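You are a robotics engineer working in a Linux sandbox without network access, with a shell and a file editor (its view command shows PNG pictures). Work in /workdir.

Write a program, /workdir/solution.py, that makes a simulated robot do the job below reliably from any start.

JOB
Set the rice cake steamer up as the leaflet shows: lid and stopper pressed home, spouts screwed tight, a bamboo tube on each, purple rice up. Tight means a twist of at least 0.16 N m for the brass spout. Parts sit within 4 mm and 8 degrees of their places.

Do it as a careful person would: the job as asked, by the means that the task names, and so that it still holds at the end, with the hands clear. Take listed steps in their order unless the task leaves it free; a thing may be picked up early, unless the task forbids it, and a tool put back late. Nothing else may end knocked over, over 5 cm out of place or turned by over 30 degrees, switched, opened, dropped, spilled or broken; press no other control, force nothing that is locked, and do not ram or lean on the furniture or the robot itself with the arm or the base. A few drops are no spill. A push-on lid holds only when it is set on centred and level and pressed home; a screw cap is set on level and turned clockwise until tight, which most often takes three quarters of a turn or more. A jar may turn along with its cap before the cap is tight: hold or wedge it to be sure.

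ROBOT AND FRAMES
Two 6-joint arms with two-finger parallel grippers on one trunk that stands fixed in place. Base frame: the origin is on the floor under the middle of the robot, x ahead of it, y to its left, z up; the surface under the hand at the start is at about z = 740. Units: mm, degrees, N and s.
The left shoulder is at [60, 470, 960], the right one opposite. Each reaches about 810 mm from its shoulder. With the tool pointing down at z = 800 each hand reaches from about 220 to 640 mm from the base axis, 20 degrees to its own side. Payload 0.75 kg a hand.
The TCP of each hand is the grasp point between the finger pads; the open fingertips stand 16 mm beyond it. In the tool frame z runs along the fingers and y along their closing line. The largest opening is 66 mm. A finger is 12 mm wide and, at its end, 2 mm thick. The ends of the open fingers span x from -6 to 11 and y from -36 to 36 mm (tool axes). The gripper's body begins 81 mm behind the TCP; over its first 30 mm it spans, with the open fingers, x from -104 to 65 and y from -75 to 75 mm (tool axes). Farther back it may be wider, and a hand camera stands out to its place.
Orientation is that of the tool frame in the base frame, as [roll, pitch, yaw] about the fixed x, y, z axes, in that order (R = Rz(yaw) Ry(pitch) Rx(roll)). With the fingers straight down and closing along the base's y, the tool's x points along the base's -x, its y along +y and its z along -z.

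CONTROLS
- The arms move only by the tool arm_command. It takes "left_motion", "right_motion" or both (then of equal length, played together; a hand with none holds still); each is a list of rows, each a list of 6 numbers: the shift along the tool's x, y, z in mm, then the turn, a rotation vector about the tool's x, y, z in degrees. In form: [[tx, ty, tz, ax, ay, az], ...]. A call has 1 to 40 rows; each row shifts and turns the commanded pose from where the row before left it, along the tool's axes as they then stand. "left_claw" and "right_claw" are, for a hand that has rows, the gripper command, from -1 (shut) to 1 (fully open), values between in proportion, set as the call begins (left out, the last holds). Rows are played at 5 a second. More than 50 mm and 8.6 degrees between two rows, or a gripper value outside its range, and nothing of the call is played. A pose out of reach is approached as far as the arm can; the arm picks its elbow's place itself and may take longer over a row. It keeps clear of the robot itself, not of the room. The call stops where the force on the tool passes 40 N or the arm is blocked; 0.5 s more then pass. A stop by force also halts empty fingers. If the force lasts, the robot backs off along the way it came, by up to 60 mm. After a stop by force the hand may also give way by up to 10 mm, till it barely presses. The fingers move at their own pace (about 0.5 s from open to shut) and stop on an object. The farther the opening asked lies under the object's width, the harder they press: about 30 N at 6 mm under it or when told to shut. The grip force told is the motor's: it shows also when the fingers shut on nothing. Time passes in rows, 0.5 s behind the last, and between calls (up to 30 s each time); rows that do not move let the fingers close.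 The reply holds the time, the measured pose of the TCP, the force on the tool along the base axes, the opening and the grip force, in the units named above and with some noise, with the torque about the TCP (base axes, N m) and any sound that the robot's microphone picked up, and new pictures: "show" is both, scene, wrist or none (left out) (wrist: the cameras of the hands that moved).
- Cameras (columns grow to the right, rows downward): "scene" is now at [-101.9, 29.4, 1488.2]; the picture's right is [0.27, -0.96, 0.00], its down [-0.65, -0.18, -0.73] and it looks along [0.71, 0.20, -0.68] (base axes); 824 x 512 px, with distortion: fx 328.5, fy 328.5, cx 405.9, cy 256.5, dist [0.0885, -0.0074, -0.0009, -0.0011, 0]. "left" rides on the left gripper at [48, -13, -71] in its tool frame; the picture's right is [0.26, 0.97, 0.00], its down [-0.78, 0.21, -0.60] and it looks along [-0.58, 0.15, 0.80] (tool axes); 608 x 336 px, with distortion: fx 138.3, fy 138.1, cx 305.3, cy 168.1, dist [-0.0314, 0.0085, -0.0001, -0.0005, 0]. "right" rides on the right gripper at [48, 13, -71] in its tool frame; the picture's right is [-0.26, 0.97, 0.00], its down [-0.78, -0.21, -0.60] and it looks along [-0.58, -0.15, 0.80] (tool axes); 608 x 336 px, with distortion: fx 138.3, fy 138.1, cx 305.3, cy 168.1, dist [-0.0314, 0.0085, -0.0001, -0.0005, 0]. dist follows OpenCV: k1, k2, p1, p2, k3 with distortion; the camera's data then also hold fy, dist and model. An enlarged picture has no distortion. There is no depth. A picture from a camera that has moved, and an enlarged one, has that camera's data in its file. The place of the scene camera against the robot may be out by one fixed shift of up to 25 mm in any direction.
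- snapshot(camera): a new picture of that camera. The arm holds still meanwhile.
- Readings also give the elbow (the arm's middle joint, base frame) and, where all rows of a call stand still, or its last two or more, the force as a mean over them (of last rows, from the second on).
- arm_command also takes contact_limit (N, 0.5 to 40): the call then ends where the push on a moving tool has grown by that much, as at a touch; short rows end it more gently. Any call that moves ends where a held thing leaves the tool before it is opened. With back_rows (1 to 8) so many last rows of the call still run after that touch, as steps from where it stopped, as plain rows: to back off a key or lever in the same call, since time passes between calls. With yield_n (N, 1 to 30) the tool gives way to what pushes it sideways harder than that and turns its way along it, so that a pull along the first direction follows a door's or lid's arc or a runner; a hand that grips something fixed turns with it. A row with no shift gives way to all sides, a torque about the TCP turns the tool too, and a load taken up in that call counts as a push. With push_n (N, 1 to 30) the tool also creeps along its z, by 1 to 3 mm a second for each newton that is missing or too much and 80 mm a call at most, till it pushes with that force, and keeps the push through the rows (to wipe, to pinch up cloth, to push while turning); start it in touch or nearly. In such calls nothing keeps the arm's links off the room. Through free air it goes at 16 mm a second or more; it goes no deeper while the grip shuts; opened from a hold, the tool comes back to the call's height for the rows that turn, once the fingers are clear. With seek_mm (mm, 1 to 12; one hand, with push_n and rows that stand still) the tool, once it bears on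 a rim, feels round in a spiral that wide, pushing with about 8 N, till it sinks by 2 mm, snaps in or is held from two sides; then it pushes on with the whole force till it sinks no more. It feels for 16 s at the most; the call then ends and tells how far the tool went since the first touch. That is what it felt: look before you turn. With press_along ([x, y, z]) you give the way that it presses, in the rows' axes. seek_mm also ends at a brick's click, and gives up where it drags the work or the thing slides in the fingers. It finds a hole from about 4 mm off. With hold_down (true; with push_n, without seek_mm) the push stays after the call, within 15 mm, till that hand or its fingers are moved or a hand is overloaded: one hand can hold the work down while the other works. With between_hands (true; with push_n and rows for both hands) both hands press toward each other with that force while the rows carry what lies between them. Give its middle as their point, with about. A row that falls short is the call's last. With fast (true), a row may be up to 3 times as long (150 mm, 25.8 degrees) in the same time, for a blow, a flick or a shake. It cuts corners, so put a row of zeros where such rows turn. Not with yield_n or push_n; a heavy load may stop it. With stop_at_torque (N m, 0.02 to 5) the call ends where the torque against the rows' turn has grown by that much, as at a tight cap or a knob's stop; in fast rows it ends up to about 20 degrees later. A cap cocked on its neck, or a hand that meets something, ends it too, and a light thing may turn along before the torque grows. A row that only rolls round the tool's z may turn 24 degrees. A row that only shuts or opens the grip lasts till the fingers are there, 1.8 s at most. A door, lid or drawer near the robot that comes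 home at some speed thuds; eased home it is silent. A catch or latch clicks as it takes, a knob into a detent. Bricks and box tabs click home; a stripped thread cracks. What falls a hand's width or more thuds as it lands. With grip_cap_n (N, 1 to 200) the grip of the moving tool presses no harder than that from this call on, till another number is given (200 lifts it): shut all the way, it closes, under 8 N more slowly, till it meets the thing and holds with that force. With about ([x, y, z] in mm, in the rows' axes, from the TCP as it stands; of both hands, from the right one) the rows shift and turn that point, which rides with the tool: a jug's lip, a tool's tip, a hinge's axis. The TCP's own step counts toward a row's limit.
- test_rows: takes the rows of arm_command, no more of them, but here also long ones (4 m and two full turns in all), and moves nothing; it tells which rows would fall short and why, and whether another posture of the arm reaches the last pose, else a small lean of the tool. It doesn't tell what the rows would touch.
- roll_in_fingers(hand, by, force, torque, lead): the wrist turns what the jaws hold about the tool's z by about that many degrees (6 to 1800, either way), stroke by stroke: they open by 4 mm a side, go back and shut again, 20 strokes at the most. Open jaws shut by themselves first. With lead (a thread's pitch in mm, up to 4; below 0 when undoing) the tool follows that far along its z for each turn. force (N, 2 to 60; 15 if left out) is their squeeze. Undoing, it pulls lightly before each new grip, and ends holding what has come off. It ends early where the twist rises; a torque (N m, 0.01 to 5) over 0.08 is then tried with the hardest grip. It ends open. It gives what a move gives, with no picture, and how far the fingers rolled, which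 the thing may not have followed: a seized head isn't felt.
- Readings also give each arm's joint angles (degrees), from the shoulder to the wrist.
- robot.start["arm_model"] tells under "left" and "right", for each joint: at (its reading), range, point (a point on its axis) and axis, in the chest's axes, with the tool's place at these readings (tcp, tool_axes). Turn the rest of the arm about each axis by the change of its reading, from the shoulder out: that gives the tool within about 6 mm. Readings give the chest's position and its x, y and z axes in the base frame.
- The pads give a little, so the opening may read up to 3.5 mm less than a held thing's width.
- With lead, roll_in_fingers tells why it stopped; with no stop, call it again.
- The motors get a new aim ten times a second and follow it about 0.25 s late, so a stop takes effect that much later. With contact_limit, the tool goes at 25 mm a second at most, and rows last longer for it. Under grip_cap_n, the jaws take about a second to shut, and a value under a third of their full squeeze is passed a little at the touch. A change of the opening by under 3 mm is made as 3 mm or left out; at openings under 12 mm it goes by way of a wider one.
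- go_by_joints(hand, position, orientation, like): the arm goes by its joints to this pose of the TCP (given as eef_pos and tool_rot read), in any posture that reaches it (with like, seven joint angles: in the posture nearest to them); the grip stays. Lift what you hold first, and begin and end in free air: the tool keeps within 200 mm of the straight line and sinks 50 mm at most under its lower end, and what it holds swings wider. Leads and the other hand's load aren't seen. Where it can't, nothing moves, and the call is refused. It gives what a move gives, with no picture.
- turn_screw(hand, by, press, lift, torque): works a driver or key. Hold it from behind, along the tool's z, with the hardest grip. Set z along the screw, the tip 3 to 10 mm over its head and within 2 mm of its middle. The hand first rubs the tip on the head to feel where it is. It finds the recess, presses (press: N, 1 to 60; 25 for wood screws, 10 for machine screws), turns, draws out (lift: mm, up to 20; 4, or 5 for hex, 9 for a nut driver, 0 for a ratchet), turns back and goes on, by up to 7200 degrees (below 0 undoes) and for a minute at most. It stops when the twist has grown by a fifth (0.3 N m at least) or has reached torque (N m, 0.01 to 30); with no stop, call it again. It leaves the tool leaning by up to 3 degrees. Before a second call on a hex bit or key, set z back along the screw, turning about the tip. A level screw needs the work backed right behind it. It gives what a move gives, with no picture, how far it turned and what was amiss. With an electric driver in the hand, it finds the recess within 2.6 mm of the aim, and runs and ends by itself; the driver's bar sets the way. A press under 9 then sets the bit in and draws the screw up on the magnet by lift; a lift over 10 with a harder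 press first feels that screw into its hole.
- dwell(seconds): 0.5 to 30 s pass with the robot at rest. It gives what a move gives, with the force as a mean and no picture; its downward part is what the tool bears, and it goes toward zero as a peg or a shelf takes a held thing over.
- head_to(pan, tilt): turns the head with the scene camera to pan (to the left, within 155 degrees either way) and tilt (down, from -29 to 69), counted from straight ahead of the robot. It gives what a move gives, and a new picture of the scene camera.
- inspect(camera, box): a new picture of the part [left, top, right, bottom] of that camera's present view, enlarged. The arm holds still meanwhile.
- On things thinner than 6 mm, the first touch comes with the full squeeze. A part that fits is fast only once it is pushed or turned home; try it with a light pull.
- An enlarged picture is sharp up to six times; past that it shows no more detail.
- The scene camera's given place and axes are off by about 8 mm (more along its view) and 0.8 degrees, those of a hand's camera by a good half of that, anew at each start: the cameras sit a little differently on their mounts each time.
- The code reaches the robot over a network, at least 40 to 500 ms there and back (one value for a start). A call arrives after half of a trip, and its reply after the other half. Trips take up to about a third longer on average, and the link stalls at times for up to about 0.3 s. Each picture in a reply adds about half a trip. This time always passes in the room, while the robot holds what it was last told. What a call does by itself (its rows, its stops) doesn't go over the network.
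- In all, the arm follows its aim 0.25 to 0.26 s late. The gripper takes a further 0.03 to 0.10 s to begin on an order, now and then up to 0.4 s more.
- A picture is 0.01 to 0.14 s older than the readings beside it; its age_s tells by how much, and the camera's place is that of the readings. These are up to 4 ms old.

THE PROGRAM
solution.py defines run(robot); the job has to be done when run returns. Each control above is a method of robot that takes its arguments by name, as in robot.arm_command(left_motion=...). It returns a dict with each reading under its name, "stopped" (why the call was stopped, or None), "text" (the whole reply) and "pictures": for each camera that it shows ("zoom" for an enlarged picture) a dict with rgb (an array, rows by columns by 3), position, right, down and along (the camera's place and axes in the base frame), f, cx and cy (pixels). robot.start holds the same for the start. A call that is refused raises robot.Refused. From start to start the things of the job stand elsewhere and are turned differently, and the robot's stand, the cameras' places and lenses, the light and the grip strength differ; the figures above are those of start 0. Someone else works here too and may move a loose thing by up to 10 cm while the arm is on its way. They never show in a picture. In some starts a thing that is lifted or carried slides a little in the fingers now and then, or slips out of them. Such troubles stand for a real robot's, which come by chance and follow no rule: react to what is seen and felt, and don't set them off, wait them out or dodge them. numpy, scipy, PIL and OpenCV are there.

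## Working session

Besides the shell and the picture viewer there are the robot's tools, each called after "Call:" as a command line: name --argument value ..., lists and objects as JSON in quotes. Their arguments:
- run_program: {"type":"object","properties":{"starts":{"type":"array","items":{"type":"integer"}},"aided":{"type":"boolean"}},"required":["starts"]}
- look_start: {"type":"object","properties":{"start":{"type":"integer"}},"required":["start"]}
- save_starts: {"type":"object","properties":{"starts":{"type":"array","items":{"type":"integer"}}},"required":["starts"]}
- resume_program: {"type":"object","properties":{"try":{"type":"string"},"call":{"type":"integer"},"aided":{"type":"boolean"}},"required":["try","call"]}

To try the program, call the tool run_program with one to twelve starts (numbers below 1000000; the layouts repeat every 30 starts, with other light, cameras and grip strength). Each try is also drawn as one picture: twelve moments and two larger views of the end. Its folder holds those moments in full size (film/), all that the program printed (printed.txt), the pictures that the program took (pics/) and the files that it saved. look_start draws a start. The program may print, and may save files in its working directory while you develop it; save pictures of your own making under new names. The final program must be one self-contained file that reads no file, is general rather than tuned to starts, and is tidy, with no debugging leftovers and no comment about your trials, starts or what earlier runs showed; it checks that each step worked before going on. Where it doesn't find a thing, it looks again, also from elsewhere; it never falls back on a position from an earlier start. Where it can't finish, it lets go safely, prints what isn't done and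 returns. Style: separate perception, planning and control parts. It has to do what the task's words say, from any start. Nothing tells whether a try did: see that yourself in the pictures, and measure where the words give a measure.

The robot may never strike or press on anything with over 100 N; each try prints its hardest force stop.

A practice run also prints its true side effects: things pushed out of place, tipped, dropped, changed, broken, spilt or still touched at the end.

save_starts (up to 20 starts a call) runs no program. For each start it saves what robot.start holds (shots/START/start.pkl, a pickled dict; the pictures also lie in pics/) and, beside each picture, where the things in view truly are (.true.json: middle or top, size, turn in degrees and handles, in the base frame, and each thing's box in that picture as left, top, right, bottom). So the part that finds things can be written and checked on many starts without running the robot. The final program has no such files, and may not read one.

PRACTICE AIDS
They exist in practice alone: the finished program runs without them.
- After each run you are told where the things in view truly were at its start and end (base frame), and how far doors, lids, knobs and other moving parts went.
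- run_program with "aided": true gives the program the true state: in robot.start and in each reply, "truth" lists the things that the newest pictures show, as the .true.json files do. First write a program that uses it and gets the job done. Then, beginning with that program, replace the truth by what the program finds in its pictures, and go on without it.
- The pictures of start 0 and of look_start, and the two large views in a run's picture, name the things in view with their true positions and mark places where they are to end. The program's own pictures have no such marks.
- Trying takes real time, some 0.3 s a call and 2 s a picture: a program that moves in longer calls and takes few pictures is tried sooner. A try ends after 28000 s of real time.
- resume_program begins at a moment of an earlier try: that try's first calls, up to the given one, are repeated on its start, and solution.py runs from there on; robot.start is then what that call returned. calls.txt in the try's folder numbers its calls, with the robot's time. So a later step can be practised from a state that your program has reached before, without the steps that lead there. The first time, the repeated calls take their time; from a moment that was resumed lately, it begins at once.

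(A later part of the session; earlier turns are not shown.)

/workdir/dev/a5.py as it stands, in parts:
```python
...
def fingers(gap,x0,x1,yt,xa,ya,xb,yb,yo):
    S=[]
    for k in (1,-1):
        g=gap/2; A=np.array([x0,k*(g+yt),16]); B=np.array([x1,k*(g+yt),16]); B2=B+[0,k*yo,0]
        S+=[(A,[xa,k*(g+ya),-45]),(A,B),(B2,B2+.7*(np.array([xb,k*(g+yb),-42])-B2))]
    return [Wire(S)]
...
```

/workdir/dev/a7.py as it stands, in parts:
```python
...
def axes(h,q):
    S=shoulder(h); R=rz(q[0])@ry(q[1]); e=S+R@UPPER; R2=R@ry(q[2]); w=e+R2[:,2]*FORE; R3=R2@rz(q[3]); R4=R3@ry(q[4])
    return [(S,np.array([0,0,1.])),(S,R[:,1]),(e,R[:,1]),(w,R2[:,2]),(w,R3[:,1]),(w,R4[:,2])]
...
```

View /workdir/viz/m.png

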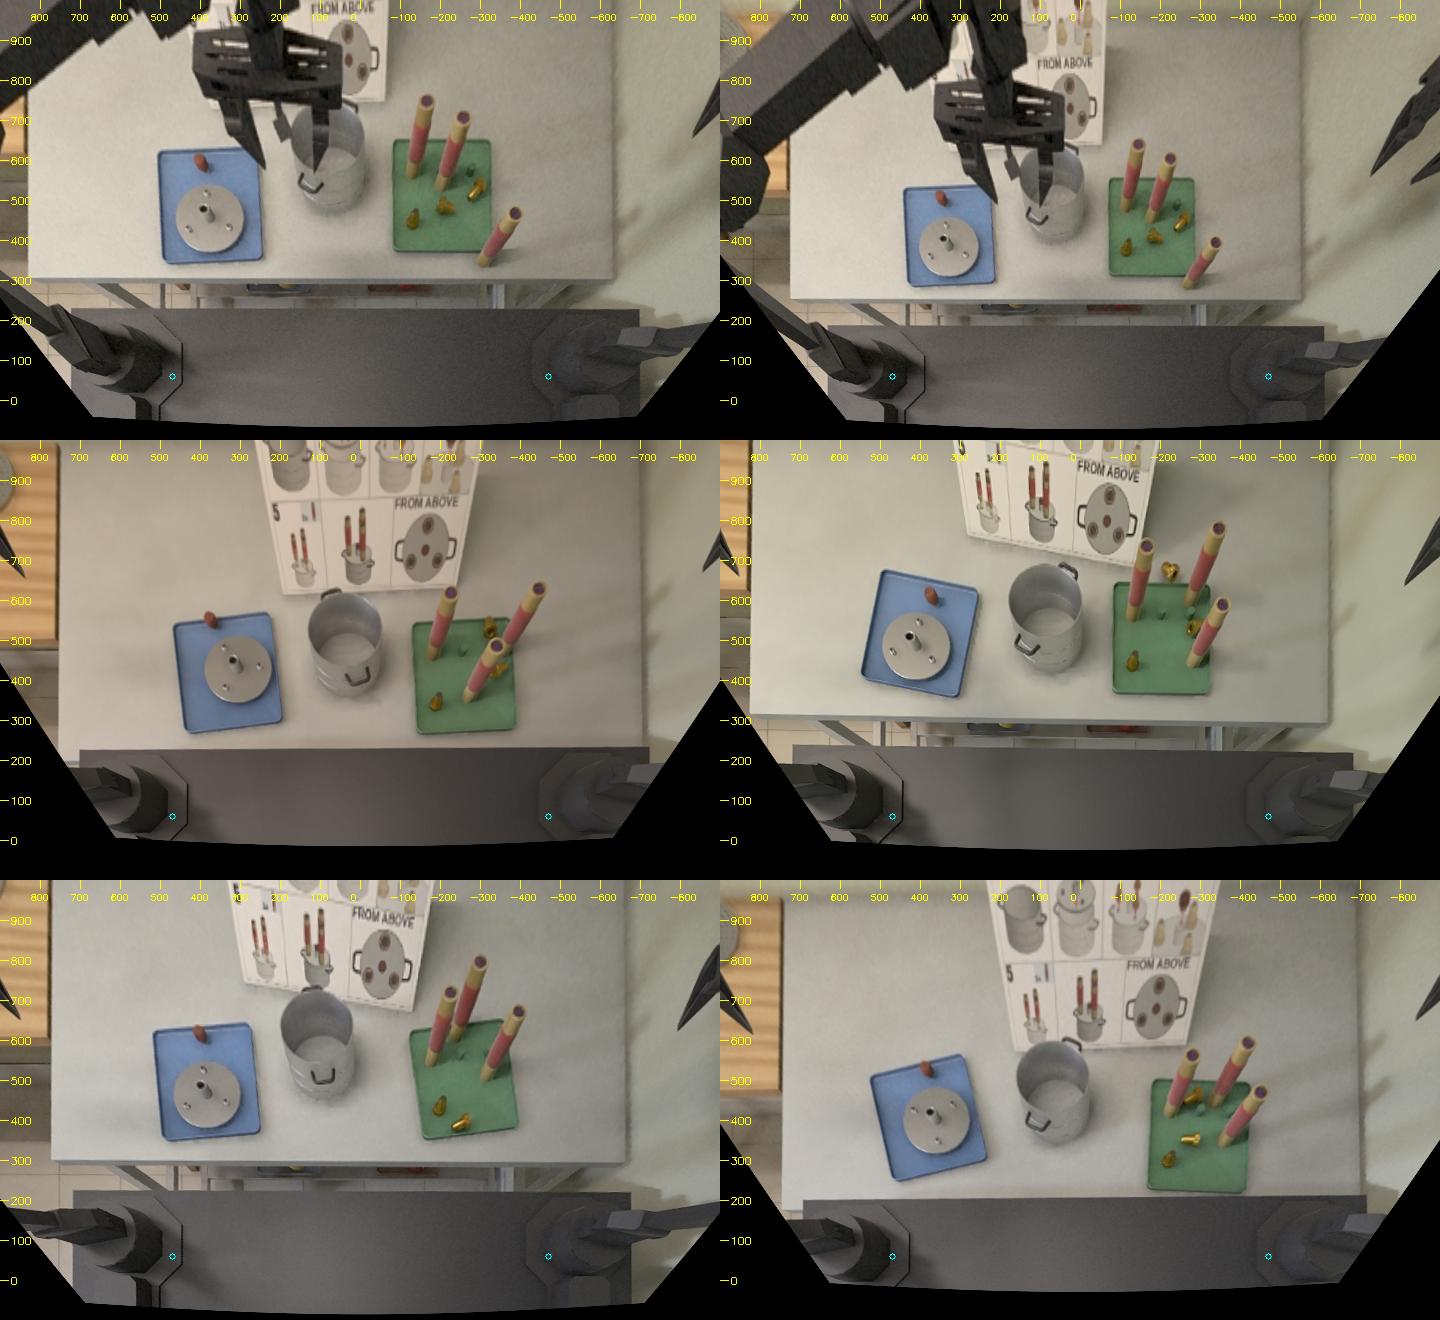

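```bash
mkdir -p /workdir/src; cd /workdir/src; cat > 10_geometry.py <<'E'
"""Sets up the rice cake steamer: lid, three spouts, stopper, three bamboo tubes.

The file has six parts: geometry, the models of the robot and of the things,
perception, planning, control, and the job itself. Units are mm, degrees, N and s;
a pose is a 4 x 4 matrix, and most helpers also take whole arrays of them.
"""
import cv2
import numpy as np
from scipy.spatial import ConvexHull
from scipy.spatial.transform import Rotation


class Setback(Exception):
    """A step did not work; the caller may look again and repeat it."""


# ======================================================================== geometry

UP = np.array([0.0, 0.0, 1.0])


def turn(axis, degrees):
    a = np.radians(np.asarray(degrees, float))
    T = np.zeros(a.shape + (4, 4)) + np.eye(4)
    i, j = (axis + 1) % 3, (axis + 2) % 3
    T[..., i, i] = T[..., j, j] = np.cos(a)
    T[..., j, i], T[..., i, j] = np.sin(a), -np.sin(a)
    return T


def rx(degrees):
    return turn(0, degrees)


def ry(degrees):
    return turn(1, degrees)


def rz(degrees):
    return turn(2, degrees)


def shift(x=0.0, y=0.0, z=0.0):
    p = np.stack(np.broadcast_arrays(x, y, z), -1)
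    T = np.zeros(p.shape[:-1] + (4, 4)) + np.eye(4)
    T[..., :3, 3] = p
    return T


def inv(T):
    return np.linalg.inv(T)


def apply(T, points):
    return np.asarray(points, float) @ np.swapaxes(T[..., :3, :3], -1, -2) + T[..., None, :3, 3]


def norm(v):
    return np.linalg.norm(v, axis=-1)


def unit(v):
    return v / (norm(v)[..., None] + 1e-12)


def wrap(degrees, period=360.0):
    return (degrees + period / 2) % period - period / 2


def bearing(v):
    return np.degrees(np.arctan2(v[..., 1], v[..., 0]))


def lean(T):
    """Angle between a pose's z axis and the vertical."""
    return np.degrees(np.arccos(np.clip(T[..., 2, 2], -1, 1)))


def from_step(step):
    """Pose of a shift followed by a rotation vector."""
    T = shift(*step[:3])
    T[:3, :3] = Rotation.from_rotvec(np.array(step[3:], float), degrees=True).as_matrix()
    return T


def to_step(T):
    return np.r_[T[:3, 3], Rotation.from_matrix(T[:3, :3]).as_rotvec(degrees=True)]


def cross_matrix(v):
    return np.cross(np.eye(3), v)


def adjoint(T):
    """Rewrites a small step along a pose's own axes as a step of the parent frame."""
    R = T[:3, :3]
    return np.block([[R, np.radians(cross_matrix(T[:3, 3]) @ R)], [np.zeros((3, 3)), R]])


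def between(A, B, count):
    """Poses on the straight way from A (left out) to B."""
    step = to_step(inv(A) @ B)
    return np.array([A @ from_step(step * (i + 1) / count) for i in range(count)])


def combinations(*values):
    return [grid.ravel() for grid in np.meshgrid(*values, indexing="ij")]

E
cat > 20_models.py <<'E'

# ===================================================================== robot model

SIDES = {"left": 1.0, "right": -1.0}
UPPER_ARM, FOREARM, HAND = np.array([60.0, 0.0, 300.0]), 300.0, 199.8
JOINT_AXES = (2, 1, 1, 2, 1, 2)
# Working ranges. The elbow and the wrist stay bent, away from their singular postures.
JOINT_RANGE = np.array([[-120, 120], [-70, 68], [26, 155], [-170, 170], [14, 122], [-173, 173]], float)
FULL_GAP = 66.0


def shoulder(side):
    return np.array([60.0, 470.0 * SIDES[side], 960.0])


def joint_frames(side, q):
    """The frames of the six joints, and last that of the tool."""
    q = np.asarray(q, float)
    links = [shift(*shoulder(side)), shift(), shift(*UPPER_ARM), shift(z=FOREARM), shift(), shift()]
    frames, T = [], np.eye(4)
    for j, link in enumerate(links):
        T = T @ link @ turn(JOINT_AXES[j], q[..., j])
        frames.append(T)
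    return frames + [T @ shift(z=HAND)]


def tool_pose(side, q):
    return joint_frames(side, q)[-1]


def solve_joints(side, T):
    """Joint angles for a tool pose; out of reach, the elbow comes out straight."""
    wrist = T[..., :3, 3] - HAND * T[..., :3, 2] - shoulder(side)
    upper, knee = norm(UPPER_ARM), np.arctan2(UPPER_ARM[0], UPPER_ARM[2])
    bend = np.arccos(np.clip((norm(wrist) ** 2 - upper ** 2 - FOREARM ** 2) / (2 * upper * FOREARM), -1, 1))
    q0 = bearing(wrist)
    q1 = np.degrees(np.arctan2(norm(wrist[..., :2]), wrist[..., 2]) - knee
                    - np.arctan2(FOREARM * np.sin(bend), upper + FOREARM * np.cos(bend)))
    q2 = np.degrees(bend + knee)
    M = ry(-q1 - q2) @ rz(-q0) @ T
    return np.stack([q0, q1, q2, bearing(M[..., :3, 2]), lean(M), bearing(M[..., 2, :3] * [-1, 1, 1])], -1)


def joint_room(q):
    """Degrees left to the nearest end of a joint's working range."""
    return np.minimum(q - JOINT_RANGE[:, 0], JOINT_RANGE[:, 1] - q).min(-1)


def joint_torques(frames, point, force):
    """What each joint has to give (N m) for a force (N) at a point."""
    return np.array([np.cross(point - T[:3, 3], force) @ T[:3, axis] / 1000
                     for T, axis in zip(frames, JOINT_AXES)])


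def gravity_torques(side, q):
    frames = joint_frames(side, q)
    links = [(1, 0.7 * UPPER_ARM, 0.8), (2, [0, 0, 165], 0.75), (5, [-10, 0, 75], 0.8)]
    return sum(joint_torques(frames, apply(frames[j], [centre])[0], -9.81 * mass * UP) * (np.arange(6) <= j)
               for j, centre, mass in links)


def finger_corners(gap, sign):
    """Corners of one finger in the tool frame."""
    sections = [(16, -2.5, 9, 2.5), (-45, -13, 26, 22), (-81, -18, 32, 30)]
    return np.array([[x, sign * (gap / 2 + y), z]
                     for z, x0, x1, thick in sections for x in (x0, x1) for y in (0, thick)])


def finger_edges(gap):
    """The fingers' edges that stand out in the hand's own camera."""
    edges = []
    for sign in (1, -1):
        y = gap / 2
        back, front, outer = [-1.6, y + 0.12, 16], [8.3, y + 0.12, 16], [8.3, y + 2.02, 16]
        edges += [np.array(edge) * [1, sign, 1] for edge in
                  ([back, [-23.4, y + 6.3, -45]], [back, front], [outer, [16.63, y + 19.58, -24.6]])]
    return np.array(edges)


def palm_balls(side):
    """Balls (x, y, z, radius) in the tool frame that cover the gripper's body and cameras."""
    rail = [[x, y, -95, 18] for x in (-16, 16) for y in (-60, -36, -12, 12, 36, 60)]
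    motor = [[0, 0, z, 38] for z in (-130, -165, -200)]
    spare_camera = [[-80, 0, -103, 29], [-78, 0, -125, 27], [-50, 0, -128, 16]]
    camera = [[55, -14 * SIDES[side], -78, 14], [40, -11 * SIDES[side], -92, 9]]
    return np.array(rail + motor + spare_camera + camera, float)


def finger_balls(gap):
    rows = [(14, (-3, 2.5, 8), 2), (7, (-2.5, 3, 9), 3.2), (-2, (-2, 10), 4.6), (-13, (-2, 11), 6.5),
            (-27, (-1, 13), 9), (-45, (-1, 16), 12), (-66, (-2, 18), 15)]
    return np.array([[x, sign * (gap / 2 + r), z, r] for z, xs, r in rows for x in xs for sign in (1, -1)])


def limb_balls(frames):
    """Centres of balls along the upper arm and the forearm, and their radii."""
    upper = apply(frames[1], [[0, 0, z] for z in (0, 75, 150, 225, 290)])
    lower = apply(frames[2], [[0, 0, z] for z in (0, 50, 100, 150, 200, 250)])
    return np.concatenate([upper, lower], -2), np.array([55, 40, 40, 40, 45, 50, 40, 32, 32, 42, 46.0])


# ==================================================================== thing models

TABLE = 740.0


class Lathe:
    """A solid of revolution: its profile (radius, height) and the circles that show as edges."""

    def __init__(self, profile, rings=(), at=(0, 0)):
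        self.at, self.rings = np.array([*at, 0.0]), rings
        profile = np.array(profile, float)
        self.bands = [(*a, *b) for a, b in zip(profile[:-1], profile[1:]) if b[1] > a[1]]

    def outline(self, eye, step):
        """Points on the edges seen from the eye, and the edges' directions there."""
        eye, pieces = eye - self.at, [np.zeros((0, 6))]
        for r, z in self.rings:
            a = np.linspace(0, 2 * np.pi, int(np.clip(2 * np.pi * r / step, 12, 160)), endpoint=False)
            pieces.append(np.c_[r * np.cos(a), r * np.sin(a), z + 0 * a, -np.sin(a), np.cos(a), 0 * a])
        for r0, z0, r1, z1 in self.bands:
            count = int(min(np.hypot(r1 - r0, z1 - z0) / step, 40))
            cosine = (r0 + (r1 - r0) * (eye[2] - z0) / (z1 - z0)) / (norm(eye[:2]) + 1e-9)
            if count == 0 or abs(cosine) > 0.98:
                continue
            for a in bearing(eye) + np.degrees(np.arccos(cosine)) * np.array([1, -1]):
                pieces.append(line_points(*apply(rz(a), [[r0, 0, z0], [r1, 0, z1]]), count))
        return np.vstack(pieces) + [*self.at, 0, 0, 0]

    def hides(self, points, eye, grow):
        p, d = points - self.at, eye - points
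        d[:, 2] += 1e-6 * (np.abs(d[:, 2]) < 1e-7)
        hidden = np.zeros(len(p), bool)
        for r0, z0, r1, z1 in self.bands:
            ta, tb = (z0 - p[:, 2]) / d[:, 2], (z1 - p[:, 2]) / d[:, 2]
            first, last = np.maximum(np.minimum(ta, tb), 0.7 / norm(d)), np.minimum(np.maximum(ta, tb), 1)
            slope = (r1 - r0) / (z1 - z0)
            r, dr = r0 + grow + slope * (p[:, 2] - z0), slope * d[:, 2]
            a = (d[:, :2] ** 2).sum(1) - dr ** 2
            b = (p[:, :2] * d[:, :2]).sum(1) - r * dr
            c = (p[:, :2] ** 2).sum(1) - r ** 2
            nearest = np.clip(-b / np.where(np.abs(a) < 1e-9, 1e-9, a), first, last)
            hidden |= (first < last) & (np.min([t * (a * t + 2 * b) + c for t in (first, last, nearest)], 0) < 0)
        return hidden

    def distance(self, points):
        radius, z = norm(points[..., :2] - self.at[:2]), points[..., 2]
        return np.min([box_distance(radius - max(r0, r1), np.maximum(z0 - z, z - z1))
                       for r0, z0, r1, z1 in self.bands], 0)

    def balls(self):
        out = []
        for r0, z0, r1, z1 in self.bands:
            r = max(r0, r1)
            size = min(r, max((z1 - z0) / 2, 3), 20)
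            around = apply(rz(np.linspace(0, 360, int(2 + 6 * (r - size) / max(size, 7)))[1:]), [[r - size, 0, 0]])
            heights = np.linspace(min(z0 + size, z1), max(z1 - size, z0), 1 + int((z1 - z0) / size / 1.2))
            out += [[*(p[0] + self.at + z * UP), size] for p in around for z in heights]
        return out


class Rod:
    """A round bar between two points; with no radius, a bare edge."""

    def __init__(self, a, b, radius=0.0):
        self.a, self.b, self.radius = np.array(a, float), np.array(b, float), radius

    def outline(self, eye, step):
        count = int(np.clip(norm(self.b - self.a) / step, 3, 30))
        aside = self.radius * unit(np.cross(self.b - self.a, eye - self.a))
        return np.vstack([line_points(self.a + s * aside, self.b + s * aside, count)
                          for s in ((1, -1) if self.radius else (0,))])

    def hides(self, points, eye, grow):
        return np.zeros(len(points), bool)

    def distance(self, points):
        d = self.b - self.a
        along = np.clip((points - self.a) @ d / (d @ d), 0, 1)
        return norm(points - self.a - along[..., None] * d) - self.radius

    def balls(self):
        return [[*p, self.radius] for p in np.linspace(self.a, self.b, 4)]


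class Block:
    """A box along the axes of its thing."""

    def __init__(self, low, high):
        self.low, self.high = np.array(low, float), np.array(high, float)

    def outline(self, eye, step):
        return np.zeros((0, 6))

    def hides(self, points, eye, grow):
        return np.zeros(len(points), bool)

    def distance(self, points):
        return box_distance(*np.moveaxis(np.maximum(self.low - points, points - self.high), -1, 0))


class TrayWall(Block):
    """One wall of a tray; its edge against the table is the top or, seen from outside, the foot."""

    def __init__(self, outward, reach, half_length):
        self.frame, self.reach, self.half_length = rz(outward), reach, half_length
        corners = apply(self.frame, [[reach - 6, -half_length, 0], [reach, half_length, 14]])
        super().__init__(corners.min(0), corners.max(0))

    def outline(self, eye, step):
        z = 2 if eye @ self.frame[:3, 0] > self.reach + 20 else 14
        ends = apply(self.frame, [[self.reach, s * (self.half_length - 20), z] for s in (1, -1)])
        return line_points(*ends, int(np.clip(self.half_length / step, 6, 40)))


def line_points(a, b, count):
    t = (np.arange(count)[:, None] + 0.5) / count
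    return np.c_[a + t * (b - a), np.tile(unit(b - a), (count, 1))]


def box_distance(*overshoots):
    over = np.array(overshoots)
    return np.sqrt((np.maximum(over, 0) ** 2).sum(0)) + np.minimum(over.max(0), 0)


class Kind:
    """The shape of a kind of thing. Its origin is the middle of its foot when it stands upright."""

    def __init__(self, name, height, radius, pieces, lying=None):
        self.name, self.height, self.radius, self.pieces = name, height, radius, pieces
        self.size = np.hypot(height / 2, radius)
        self.lying = lying      # lean of its axis and height of its middle when it lies on its side

    def distance(self, points):
        return np.min([piece.distance(points) for piece in self.pieces], 0)

    def balls(self):
        return np.array([ball for piece in self.pieces for ball in piece.balls()])


def boiler_handles():
    path = [(78, 28, 85), (106.5, 20, 85), (106.5, -20, 85), (78, -28, 85)]
    return [Rod(*apply(rz(a), path[i:i + 2]), 3.7) for a in (0, 180) for i in range(3)]


def tray_pieces():
    walls = [TrayWall(90 * i, *sizes) for i, sizes in enumerate([(120, 135), (135, 120)] * 2)]
    return walls + [Block((-120, -135, 0), (120, 135, TRAY_FLOOR))]


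TRAY_FLOOR = 4.0
LID_TOP, LID_SEAT, STUD_TOP = 12.0, 9.5, 22.4
STUDS = [55.2 * rz(90 + a)[:2, 0] for a in (0, 120, 240)]
PEGS = [(x, 60) for x in (-70, 0, 70)]
NUT_TOP, CORK_PLUG = 12.0, 12.0

BOILER = Kind("boiler", 105, 78, [
    Lathe([(75, 0), (77.8, 3), (77.8, 105)], [(77.8, 105), (75.3, 105), (76, 0), (78.5, 31), (78.5, 64)]),
    *boiler_handles()])
LID = Kind("lid", 40, 81, [
    Lathe([(73, 0), (73, 9.5), (81, 9.5), (81, 12), (13.7, 12), (13.7, 40)],
          [(81, 12), (81, 9.5), (13.7, 12), (13.7, 40), (9, 39.5)]),
    *[Lathe([(6.6, 12), (6.6, 20.5), (5, 22.4)], [(3.8, 22.4), (6.6, 12)], at) for at in STUDS]])
CORK = Kind("stopper", 29, 14, [
    Lathe([(8, 0), (9.2, 12), (13.6, 12), (14, 14), (14, 25), (11, 29)], [(11, 29), (14, 25), (13.6, 12), (8, 0)])],
    lying=(90, 14))
SPOUT = Kind("spout", 40, 15, [
    Lathe([(15, 0), (15, 12), (10.6, 12), (10.6, 31.5), (7.6, 40)],
          [(15, 0), (15, 12), (10.6, 12), (7.6, 40), (5.6, 40)])],
    lying=(102, 13))
TUBE = Kind("tube", 150, 18.3, [
    Lathe([(16.5, 0), (16.5, 42), (18.3, 43), (18.3, 116.5), (16.5, 117.5), (16.5, 150)],
          [(16.5, 0), (18.3, 42), (16.5, 117.5), (16.5, 150), (12, 150)])],
    lying=(90, 18.3))
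BLUE_TRAY = Kind("blue tray", 14, 180, tray_pieces())
GREEN_TRAY = Kind("green tray", 22, 180, tray_pieces() + [Lathe([(10.5, 4), (10.5, 22)], at=at) for at in PEGS])

E
cat > 30_belief.py <<'E'

# ====================================================================== perception
# Every pose (things, cameras, the arms' true postures) is a frame in one tree, and
# one Kalman filter holds the errors of them all. Each picture in which known edges
# are found therefore corrects the things and the robot's calibration alike.

class Belief:
    def __init__(self):
        self.cov, self.owners = np.zeros((0, 0)), []

    def add(self, owner, sigma):
        first = len(self.cov)
        self.cov = np.pad(self.cov, (0, len(sigma)))
        index = slice(first, len(self.cov))
        self.cov[index, index] = np.diag(np.square(sigma))
        self.owners.append(owner)
        return index

    def fade(self, index, keep, cov):
        """Keeps a share of what is known about some errors and adds new doubt."""
        self.cov[index, :] *= keep
        self.cov[:, index] *= keep
        self.cov[index, index] += cov

    def update(self, G, noise, information, pull):
        """Takes in a measurement of G @ errors + noise, given in information form."""
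        spread = G @ self.cov @ G.T + noise
        gain = self.cov @ G.T @ inv(np.eye(len(G)) + information @ spread)
        self.cov -= gain @ information @ G @ self.cov
        self.cov = (self.cov + self.cov.T) / 2
        step = gain @ pull
        for owner in self.owners:
            owner.correct(step[owner.index])


class Frame:
    """A pose relative to a parent frame, with doubt along and about its own axes."""

    def __init__(self, belief, T, sigma, parent=None):
        self.belief, self.T, self.parent = belief, T, parent
        self.index = belief.add(self, sigma)

    @property
    def pose(self):
        return self.T if self.parent is None else self.parent.pose @ self.T

    def correct(self, step):
        self.T = self.T @ from_step(step)

    def jacobian(self):
        """How each error of the belief moves this frame."""
        J = np.zeros((6, len(self.belief.cov))) if self.parent is None else self.parent.jacobian()
        J[:, self.index] += adjoint(self.pose)
        return J


class Posture:
    """Where the joints truly put the hand: the readings, plus offsets and sag under gravity."""

    def __init__(self, belief, side):
        self.belief, self.side, self.q = belief, side, np.zeros(6)
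        self.errors = np.zeros(15)      # place of the shoulder, joint offsets, sag per N m
        self.index = belief.add(self, [4, 4, 4, 1.5, 1.5, 1.5, 3, 3, 4, 0, 0.1, 0.2, 0.8, 0.8, 0.8])

    def deviation(self, q):
        return self.errors[3:9] + self.errors[9:] * gravity_torques(self.side, q)

    @property
    def base(self):
        return shift(*self.errors[:3])

    @property
    def pose(self):
        return self.base @ tool_pose(self.side, self.q + self.deviation(self.q))

    def correct(self, step):
        self.errors = self.errors + step

    def jacobian(self):
        frames = joint_frames(self.side, self.q + self.deviation(self.q))
        joints = np.array([adjoint(self.base @ T)[:, 3 + axis] for T, axis in zip(frames, JOINT_AXES)]).T
        J = np.zeros((6, len(self.belief.cov)))
        J[:, self.index] = np.c_[np.eye(6, 3), joints, joints * gravity_torques(self.side, self.q)]
        return J


class Hand:
    """What is known of one arm and its gripper."""
    SLACK = np.array([0.6, 0.6, 0.6, 0.15, 0.15, 0.2])      # what no calibration explains

    def __init__(self, belief, side, start):
        self.belief, self.side, self.gap, self.held = belief, side, FULL_GAP, None
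        self.posture = Posture(belief, side)
        self.flange = Frame(belief, np.eye(4), [1, 1, 1, 0.3, 0.3, 0.3], self.posture)
        self.tool = Frame(belief, np.eye(4), self.SLACK, self.flange)
        self.mount = inv(read_pose(start, side)) @ camera_pose(start["pictures"][side])
        self.camera = Frame(belief, self.mount, [3.5, 3.5, 4.5, 0.4, 0.4, 0.4], self.tool)
        self.fingers = Thing(belief, None, np.eye(4), np.zeros(6), self.tool)
        self.note(read_pose(start, side), FULL_GAP)

    @property
    def pose(self):
        return self.tool.pose

    @property
    def joints(self):
        """The true joint angles."""
        return self.posture.q + self.posture.deviation(self.posture.q)

    @property
    def tip(self):
        return self.flange.T @ self.tool.T

    def note(self, reading, gap):
        q = solve_joints(self.side, reading)
        keep = np.exp(-norm(q - self.posture.q) / 30)
        self.belief.fade(self.tool.index, keep, np.diag((1 - keep ** 2) * self.SLACK ** 2))
        self.tool.T = from_step(keep * to_step(self.tool.T))
        self.posture.q, self.gap = q, gap
        self.fingers.kind = Kind("fingers", 0, 30, [Rod(*edge) for edge in finger_edges(gap)])

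    def joints_for(self, T):
        """True joint angles that bring the tool to a pose."""
        return solve_joints(self.side, inv(self.posture.base) @ T @ inv(self.tip))

    def pose_at(self, joints):
        return self.posture.base @ tool_pose(self.side, joints) @ self.tip

    def balls(self, joints, gap=None, limbs=True):
        """Centres and radii of balls that cover the arm, with the fingers if a gap is given."""
        local = palm_balls(self.side) if gap is None else np.vstack([palm_balls(self.side), finger_balls(gap)])
        frames = [self.posture.base @ T for T in joint_frames(self.side, joints)]
        centres, radii = apply(frames[-1] @ self.tip, local[:, :3]), local[:, 3]
        if not limbs:
            return centres, radii
        limb_centres, limb_radii = limb_balls(frames)
        return np.concatenate([centres, limb_centres], -2), np.r_[radii, limb_radii]

    def hides(self, points, eye, grow=1.0):
        centres, radii = self.balls(self.joints)
        d, c = (eye - points)[:, None], centres - points[:, None]
        along = np.clip((c * d).sum(-1) / (d * d).sum(-1), 0, 1)
        hidden = ((norm(c - along[..., None] * d) < radii + grow) & (norm(centres - eye) > radii + 20)).any(1)
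        local, eye = apply(inv(self.pose), points), apply(inv(self.pose), [eye])[0]
        for sign in (1, -1):
            faces = ConvexHull(finger_corners(self.gap, sign)).equations
            outside, rate = local @ faces[:, :3].T + faces[:, 3] - grow, (eye - local) @ faces[:, :3].T
            t = -outside / np.where(np.abs(rate) < 1e-9, 1e-9, rate)
            hidden |= np.where(rate < 0, t, 0).max(1) < np.where(rate < 0, 1, t).min(1)
        return hidden


class Thing(Frame):
    def __init__(self, belief, kind, T, sigma, parent=None):
        super().__init__(belief, T, sigma, parent)
        self.kind, self.fitted = kind, False

    @property
    def middle(self):
        return apply(self.pose, [[0, 0, self.kind.height / 2]])[0]

    @property
    def upright(self):
        return lean(self.pose) < 20

    def doubt(self, sigma, axes, keep=1.0):
        """Adds doubt along and about other axes, turning about the origin of those."""
        A = adjoint(inv(self.pose) @ axes)
        self.belief.fade(self.index, keep, A @ np.diag(np.square(sigma)) @ A.T)

    def put(self, T, sigma, axes=None):
        """Forgets the old pose. The new one is doubted along the base axes unless others are given."""
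        self.parent, self.T = None, T
        self.doubt(sigma, shift(*self.middle) if axes is None else axes, keep=0.0)

    def attach(self, parent):
        """From now on the thing rides with another frame, or with none."""
        pose, before = self.pose, self.jacobian()
        self.parent, self.T = parent, pose if parent is None else inv(parent.pose) @ pose
        change = np.eye(len(self.belief.cov))
        change[self.index] += adjoint(inv(pose)) @ (before - self.jacobian())
        self.belief.cov = change @ self.belief.cov @ change.T

    def hides(self, points, eye, grow=1.0):
        local = apply(inv(self.pose), np.vstack([points, eye]))
        return np.any([piece.hides(local[:-1], local[-1], grow) for piece in self.kind.pieces], 0)

    def distance(self, points):
        return self.kind.distance(apply(inv(self.pose), points))


def read_pose(reply, side):
    roll, pitch, yaw = reply[side + "_tool_rot"]
    return shift(*reply[side + "_eef_pos"]) @ rz(yaw) @ ry(pitch) @ rx(roll)


def camera_pose(picture):
    T = shift(*picture["position"])
    U, _, V = np.linalg.svd(np.array([picture[axis] for axis in ("right", "down", "along")], float).T)
    T[:3, :3] = U @ V
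    return T

E
cat > 32_edges.py <<'E'

class View:
    """A picture together with the frame of its camera."""
    DIRECTIONS = 8

    def __init__(self, picture, frame):
        self.frame, self.rgb = frame, picture["rgb"]
        self.size = np.array(self.rgb.shape[1::-1])
        self.focus = np.array([picture["f"], picture.get("fy", picture["f"])])
        self.centre, self.distortion = np.array([picture["cx"], picture["cy"]]), picture.get("dist")
        self.tones = cv2.GaussianBlur(np.log(self.rgb.astype(np.float32) + 12), (0, 0), 0.9)

    @property
    def eye(self):
        return self.frame.pose[:3, 3]

    def lens(self, points):
        n = points[..., :2] / np.maximum(points[..., 2:], 1e-3)
        if self.distortion is not None:
            k1, k2, p1, p2, k3 = self.distortion
            x, y = n[..., 0], n[..., 1]
            r2 = np.minimum(x * x + y * y, 9)
            gain = 1 + r2 * (k1 + r2 * (k2 + r2 * k3))
            n = np.stack([x * gain + 2 * p1 * x * y + p2 * (r2 + 2 * x * x),
                          y * gain + p1 * (r2 + 2 * y * y) + 2 * p2 * x * y], -1)
        return n * self.focus + self.centre

    def project(self, points):
        return self.lens(apply(inv(self.frame.pose), points))

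    def on_level(self, pixels, z):
        """Where the rays through some pixels meet a level plane."""
        ray = np.c_[(pixels - self.centre) / self.focus, np.ones(len(pixels))]
        for _ in range(15):
            ray[:, :2] += 0.7 * (pixels - self.lens(ray)) / self.focus
        ray = ray @ self.frame.pose[:3, :3].T
        return self.eye + ray * (z - self.eye[2]) / ray[:, 2:]

    def shows(self, pixels, border=3):
        return np.all((pixels > border) & (pixels < self.size - 1 - border), -1)

    def edges(self, pixels, normals, reach):
        """The strongest edges along each normal: their offsets in pixels, and weights from 0 to 1."""
        steps = np.arange(-reach - 1.5, reach + 1.6, 0.5)
        line = pixels[:, None] + steps[:, None] * normals[:, None]
        tones = sum(cv2.remap(self.tones, (line + k * normals[:, None, ::-1] * [1, -1]).astype(np.float32), None,
                              cv2.INTER_CUBIC, borderMode=cv2.BORDER_REPLICATE) for k in (-1.5, 0, 1.5)) / 3
        slope = norm(tones[:, 2:] - tones[:, :-2])
        before, at, after = slope[:, :-2], slope[:, 1:-1], slope[:, 2:]
        peaks = np.where((at > before) & (at >= after), at, 0)
        offsets = steps[2:-2] + 0.25 * (before - after) / np.minimum(before - 2 * at + after, -1e-9)
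        best = np.argsort(-peaks, 1)[:, :4]
        peaks, offsets = np.take_along_axis(peaks, best, 1), np.take_along_axis(offsets, best, 1)
        return np.where(peaks > 0, offsets, 0), peaks ** 2 / (peaks ** 2 + 0.07 ** 2)

    def edge_maps(self, blur):
        """For each direction of the normal, how clearly an edge runs near each pixel."""
        tones = cv2.GaussianBlur(self.tones, (0, 0), 0.8)
        gx, gy = (cv2.Sobel(tones, -1, *order) / 8 for order in ((1, 0), (0, 1)))
        xx, xy, yy = (gx * gx).sum(2), (gx * gy).sum(2), (gy * gy).sum(2)
        direction, power = np.arctan2(2 * xy, xx - yy) / 2, xx + yy
        strength = power / (power + np.float32(0.04 ** 2))
        maps = [strength * np.cos(direction - np.float32(np.pi * k / self.DIRECTIONS)) ** 6
                for k in range(self.DIRECTIONS)]
        return np.array([cv2.GaussianBlur(m, (0, 0), blur) - 0.6 * cv2.GaussianBlur(m, (0, 0), 3 * blur + 3)
                         for m in maps])

    def edge_support(self, maps, pixels, normals):
        """Mean of the edge maps along outlines; pixels may hold many outlines."""
        which = np.round(bearing(normals) / 180 * self.DIRECTIONS).astype(int) % self.DIRECTIONS
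        at = np.clip(np.round(pixels), 0, self.size - 1).astype(int)
        return (maps[which, at[..., 1], at[..., 0]] * self.shows(pixels, 1)).mean(-1)


class Outline:
    """The edges of a kind of thing at some pose, as far as a view can show them."""

    def __init__(self, view, kind, T, blockers=(), spacing=4):
        eye = apply(inv(T), [view.eye])[0]
        edge = np.vstack([piece.outline(eye, spacing * norm(eye) / view.focus[0]) for piece in kind.pieces])
        edge = edge[~np.any([piece.hides(edge[:, :3], eye, -0.05) for piece in kind.pieces], 0)]
        whole, seen = len(edge), apply(inv(view.frame.pose) @ T, edge[:, :3])
        edge = edge[view.shows(view.lens(seen)) & (seen[:, 2] > 10)]
        for blocker in blockers:
            edge = edge[~blocker.hides(apply(T, edge[:, :3]), view.eye)]
        self.view, self.points, self.directions = view, edge[:, :3], edge[:, 3:]
        self.share = len(edge) / max(whole, 1)

    def __len__(self):
        return len(self.points)

    def at(self, T):
        """Pixels, normals, and how the pixels follow a small step of the thing."""
        seen = inv(self.view.frame.pose) @ T
        pixels = self.view.lens(apply(seen, self.points))
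        by_shift = np.stack([self.view.lens(apply(seen, self.points + 0.05 * axis)) - pixels
                             for axis in np.eye(3)], -1) / 0.05
        by_turn = np.radians(np.cross(self.points[:, None], by_shift))
        along = unit(np.einsum("nij,nj->ni", by_shift, self.directions))
        return pixels, along[:, ::-1] * [-1, 1], np.concatenate([by_shift, by_turn], -1)


class Match:
    """Fits the outlines of some things to a view, within their joint doubt."""
    SEARCH_SIZE = 5000

    def __init__(self, view, kinds, poses, spread, blockers):
        self.view, self.kinds, self.poses, self.spread, self.blockers = view, kinds, poses, spread, blockers
        self.precision = inv(spread + 1e-6 * np.eye(len(spread)))
        self.steps = np.zeros(len(spread))
        self.trace()
        scale = self.search()
        for scale in np.geomspace(scale, 0.8, 4):
            self.trace()
            self.refine(scale)
        self.refine(0.8)

    def pose(self, i):
        return self.poses[i] @ from_step(self.steps[6 * i:6 * i + 6])

    def trace(self):
        self.outlines = [Outline(self.view, kind, self.pose(i), self.blockers[i])
                         for i, kind in enumerate(self.kinds)]

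    def linearise(self):
        parts = [outline.at(self.pose(i)) for i, outline in enumerate(self.outlines)]
        owner = np.repeat(np.arange(len(parts)), [len(outline) for outline in self.outlines])
        pixels, normals, own = (np.concatenate(column) for column in zip(*parts))
        flow = np.zeros((len(owner), 2, len(parts), 6))
        flow[np.arange(len(owner)), :, owner] = own
        return pixels, normals, flow.reshape(len(owner), 2, len(self.steps)), owner

    def search(self):
        """Tries a grid over the ways in which the doubt moves the outlines most; gives the error left."""
        pixels, normals, flow, _ = self.linearise()
        if len(pixels) < 10:
            return 1.0
        some = np.linspace(0, len(pixels) - 1, min(len(pixels), 200)).astype(int)
        pixels, normals, flow = pixels[some], normals[some], flow[some]
        root = np.linalg.cholesky(self.spread + 1e-6 * np.eye(len(self.spread)))
        _, sizes, modes = np.linalg.svd(np.einsum("ni,nij->nj", normals, flow) @ root / np.sqrt(len(pixels)), False)
        if sizes[0] < 1.5:
            return 2.0
        for pitch in np.geomspace(1.2, 40, 40):
            halves = np.round(3 * sizes / pitch - 0.3).astype(int)[:6]
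            if np.prod(2 * halves + 1) <= self.SEARCH_SIZE:
                break
        draws = np.array(combinations(*[np.arange(-h, h + 1) * pitch / (s + 1e-9) for h, s in zip(halves, sizes)])).T
        steps = draws @ modes[:len(halves)] @ root.T
        support = self.view.edge_support(self.view.edge_maps(0.8 * pitch),
                                         pixels + np.einsum("nij,kj->kni", flow, steps), normals)
        self.steps = steps[np.argmax(support - 0.012 * support.max() * (draws ** 2).sum(1))]
        return max(2.0, 1.2 * pitch)

    def refine(self, scale):
        pixels, normals, flow, owner = self.linearise()
        count = len(self.kinds)
        self.information, self.pull = np.zeros((6 * count, 6 * count)), np.zeros(6 * count)
        self.scores = np.zeros(count)
        if len(pixels) == 0:
            return
        offsets, weights = self.view.edges(pixels, normals, int(2.5 * scale + 1))
        J = np.einsum("ni,nij->nj", normals, flow)
        offsets, steps = offsets + (J @ self.steps)[:, None], self.steps
        for _ in range(8):
            near = weights * np.exp(-0.5 * ((offsets - (J @ steps)[:, None]) / scale) ** 2)
            trust = 1 / (near.sum(1) + 0.15) / (4 * scale ** 2)
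            self.information = J.T @ (J * (trust * near.sum(1))[:, None])
            self.pull = J.T @ (trust * (near * offsets).sum(1))
            steps = np.linalg.solve(self.information + self.precision, self.pull)
        self.steps = steps
        hits = (weights * np.exp(-0.5 * (offsets - (J @ steps)[:, None]) ** 2)).max(1)
        self.scores = np.bincount(owner, hits, count) / np.maximum(np.bincount(owner, None, count), 1)

E
```

```text
(no output)
```

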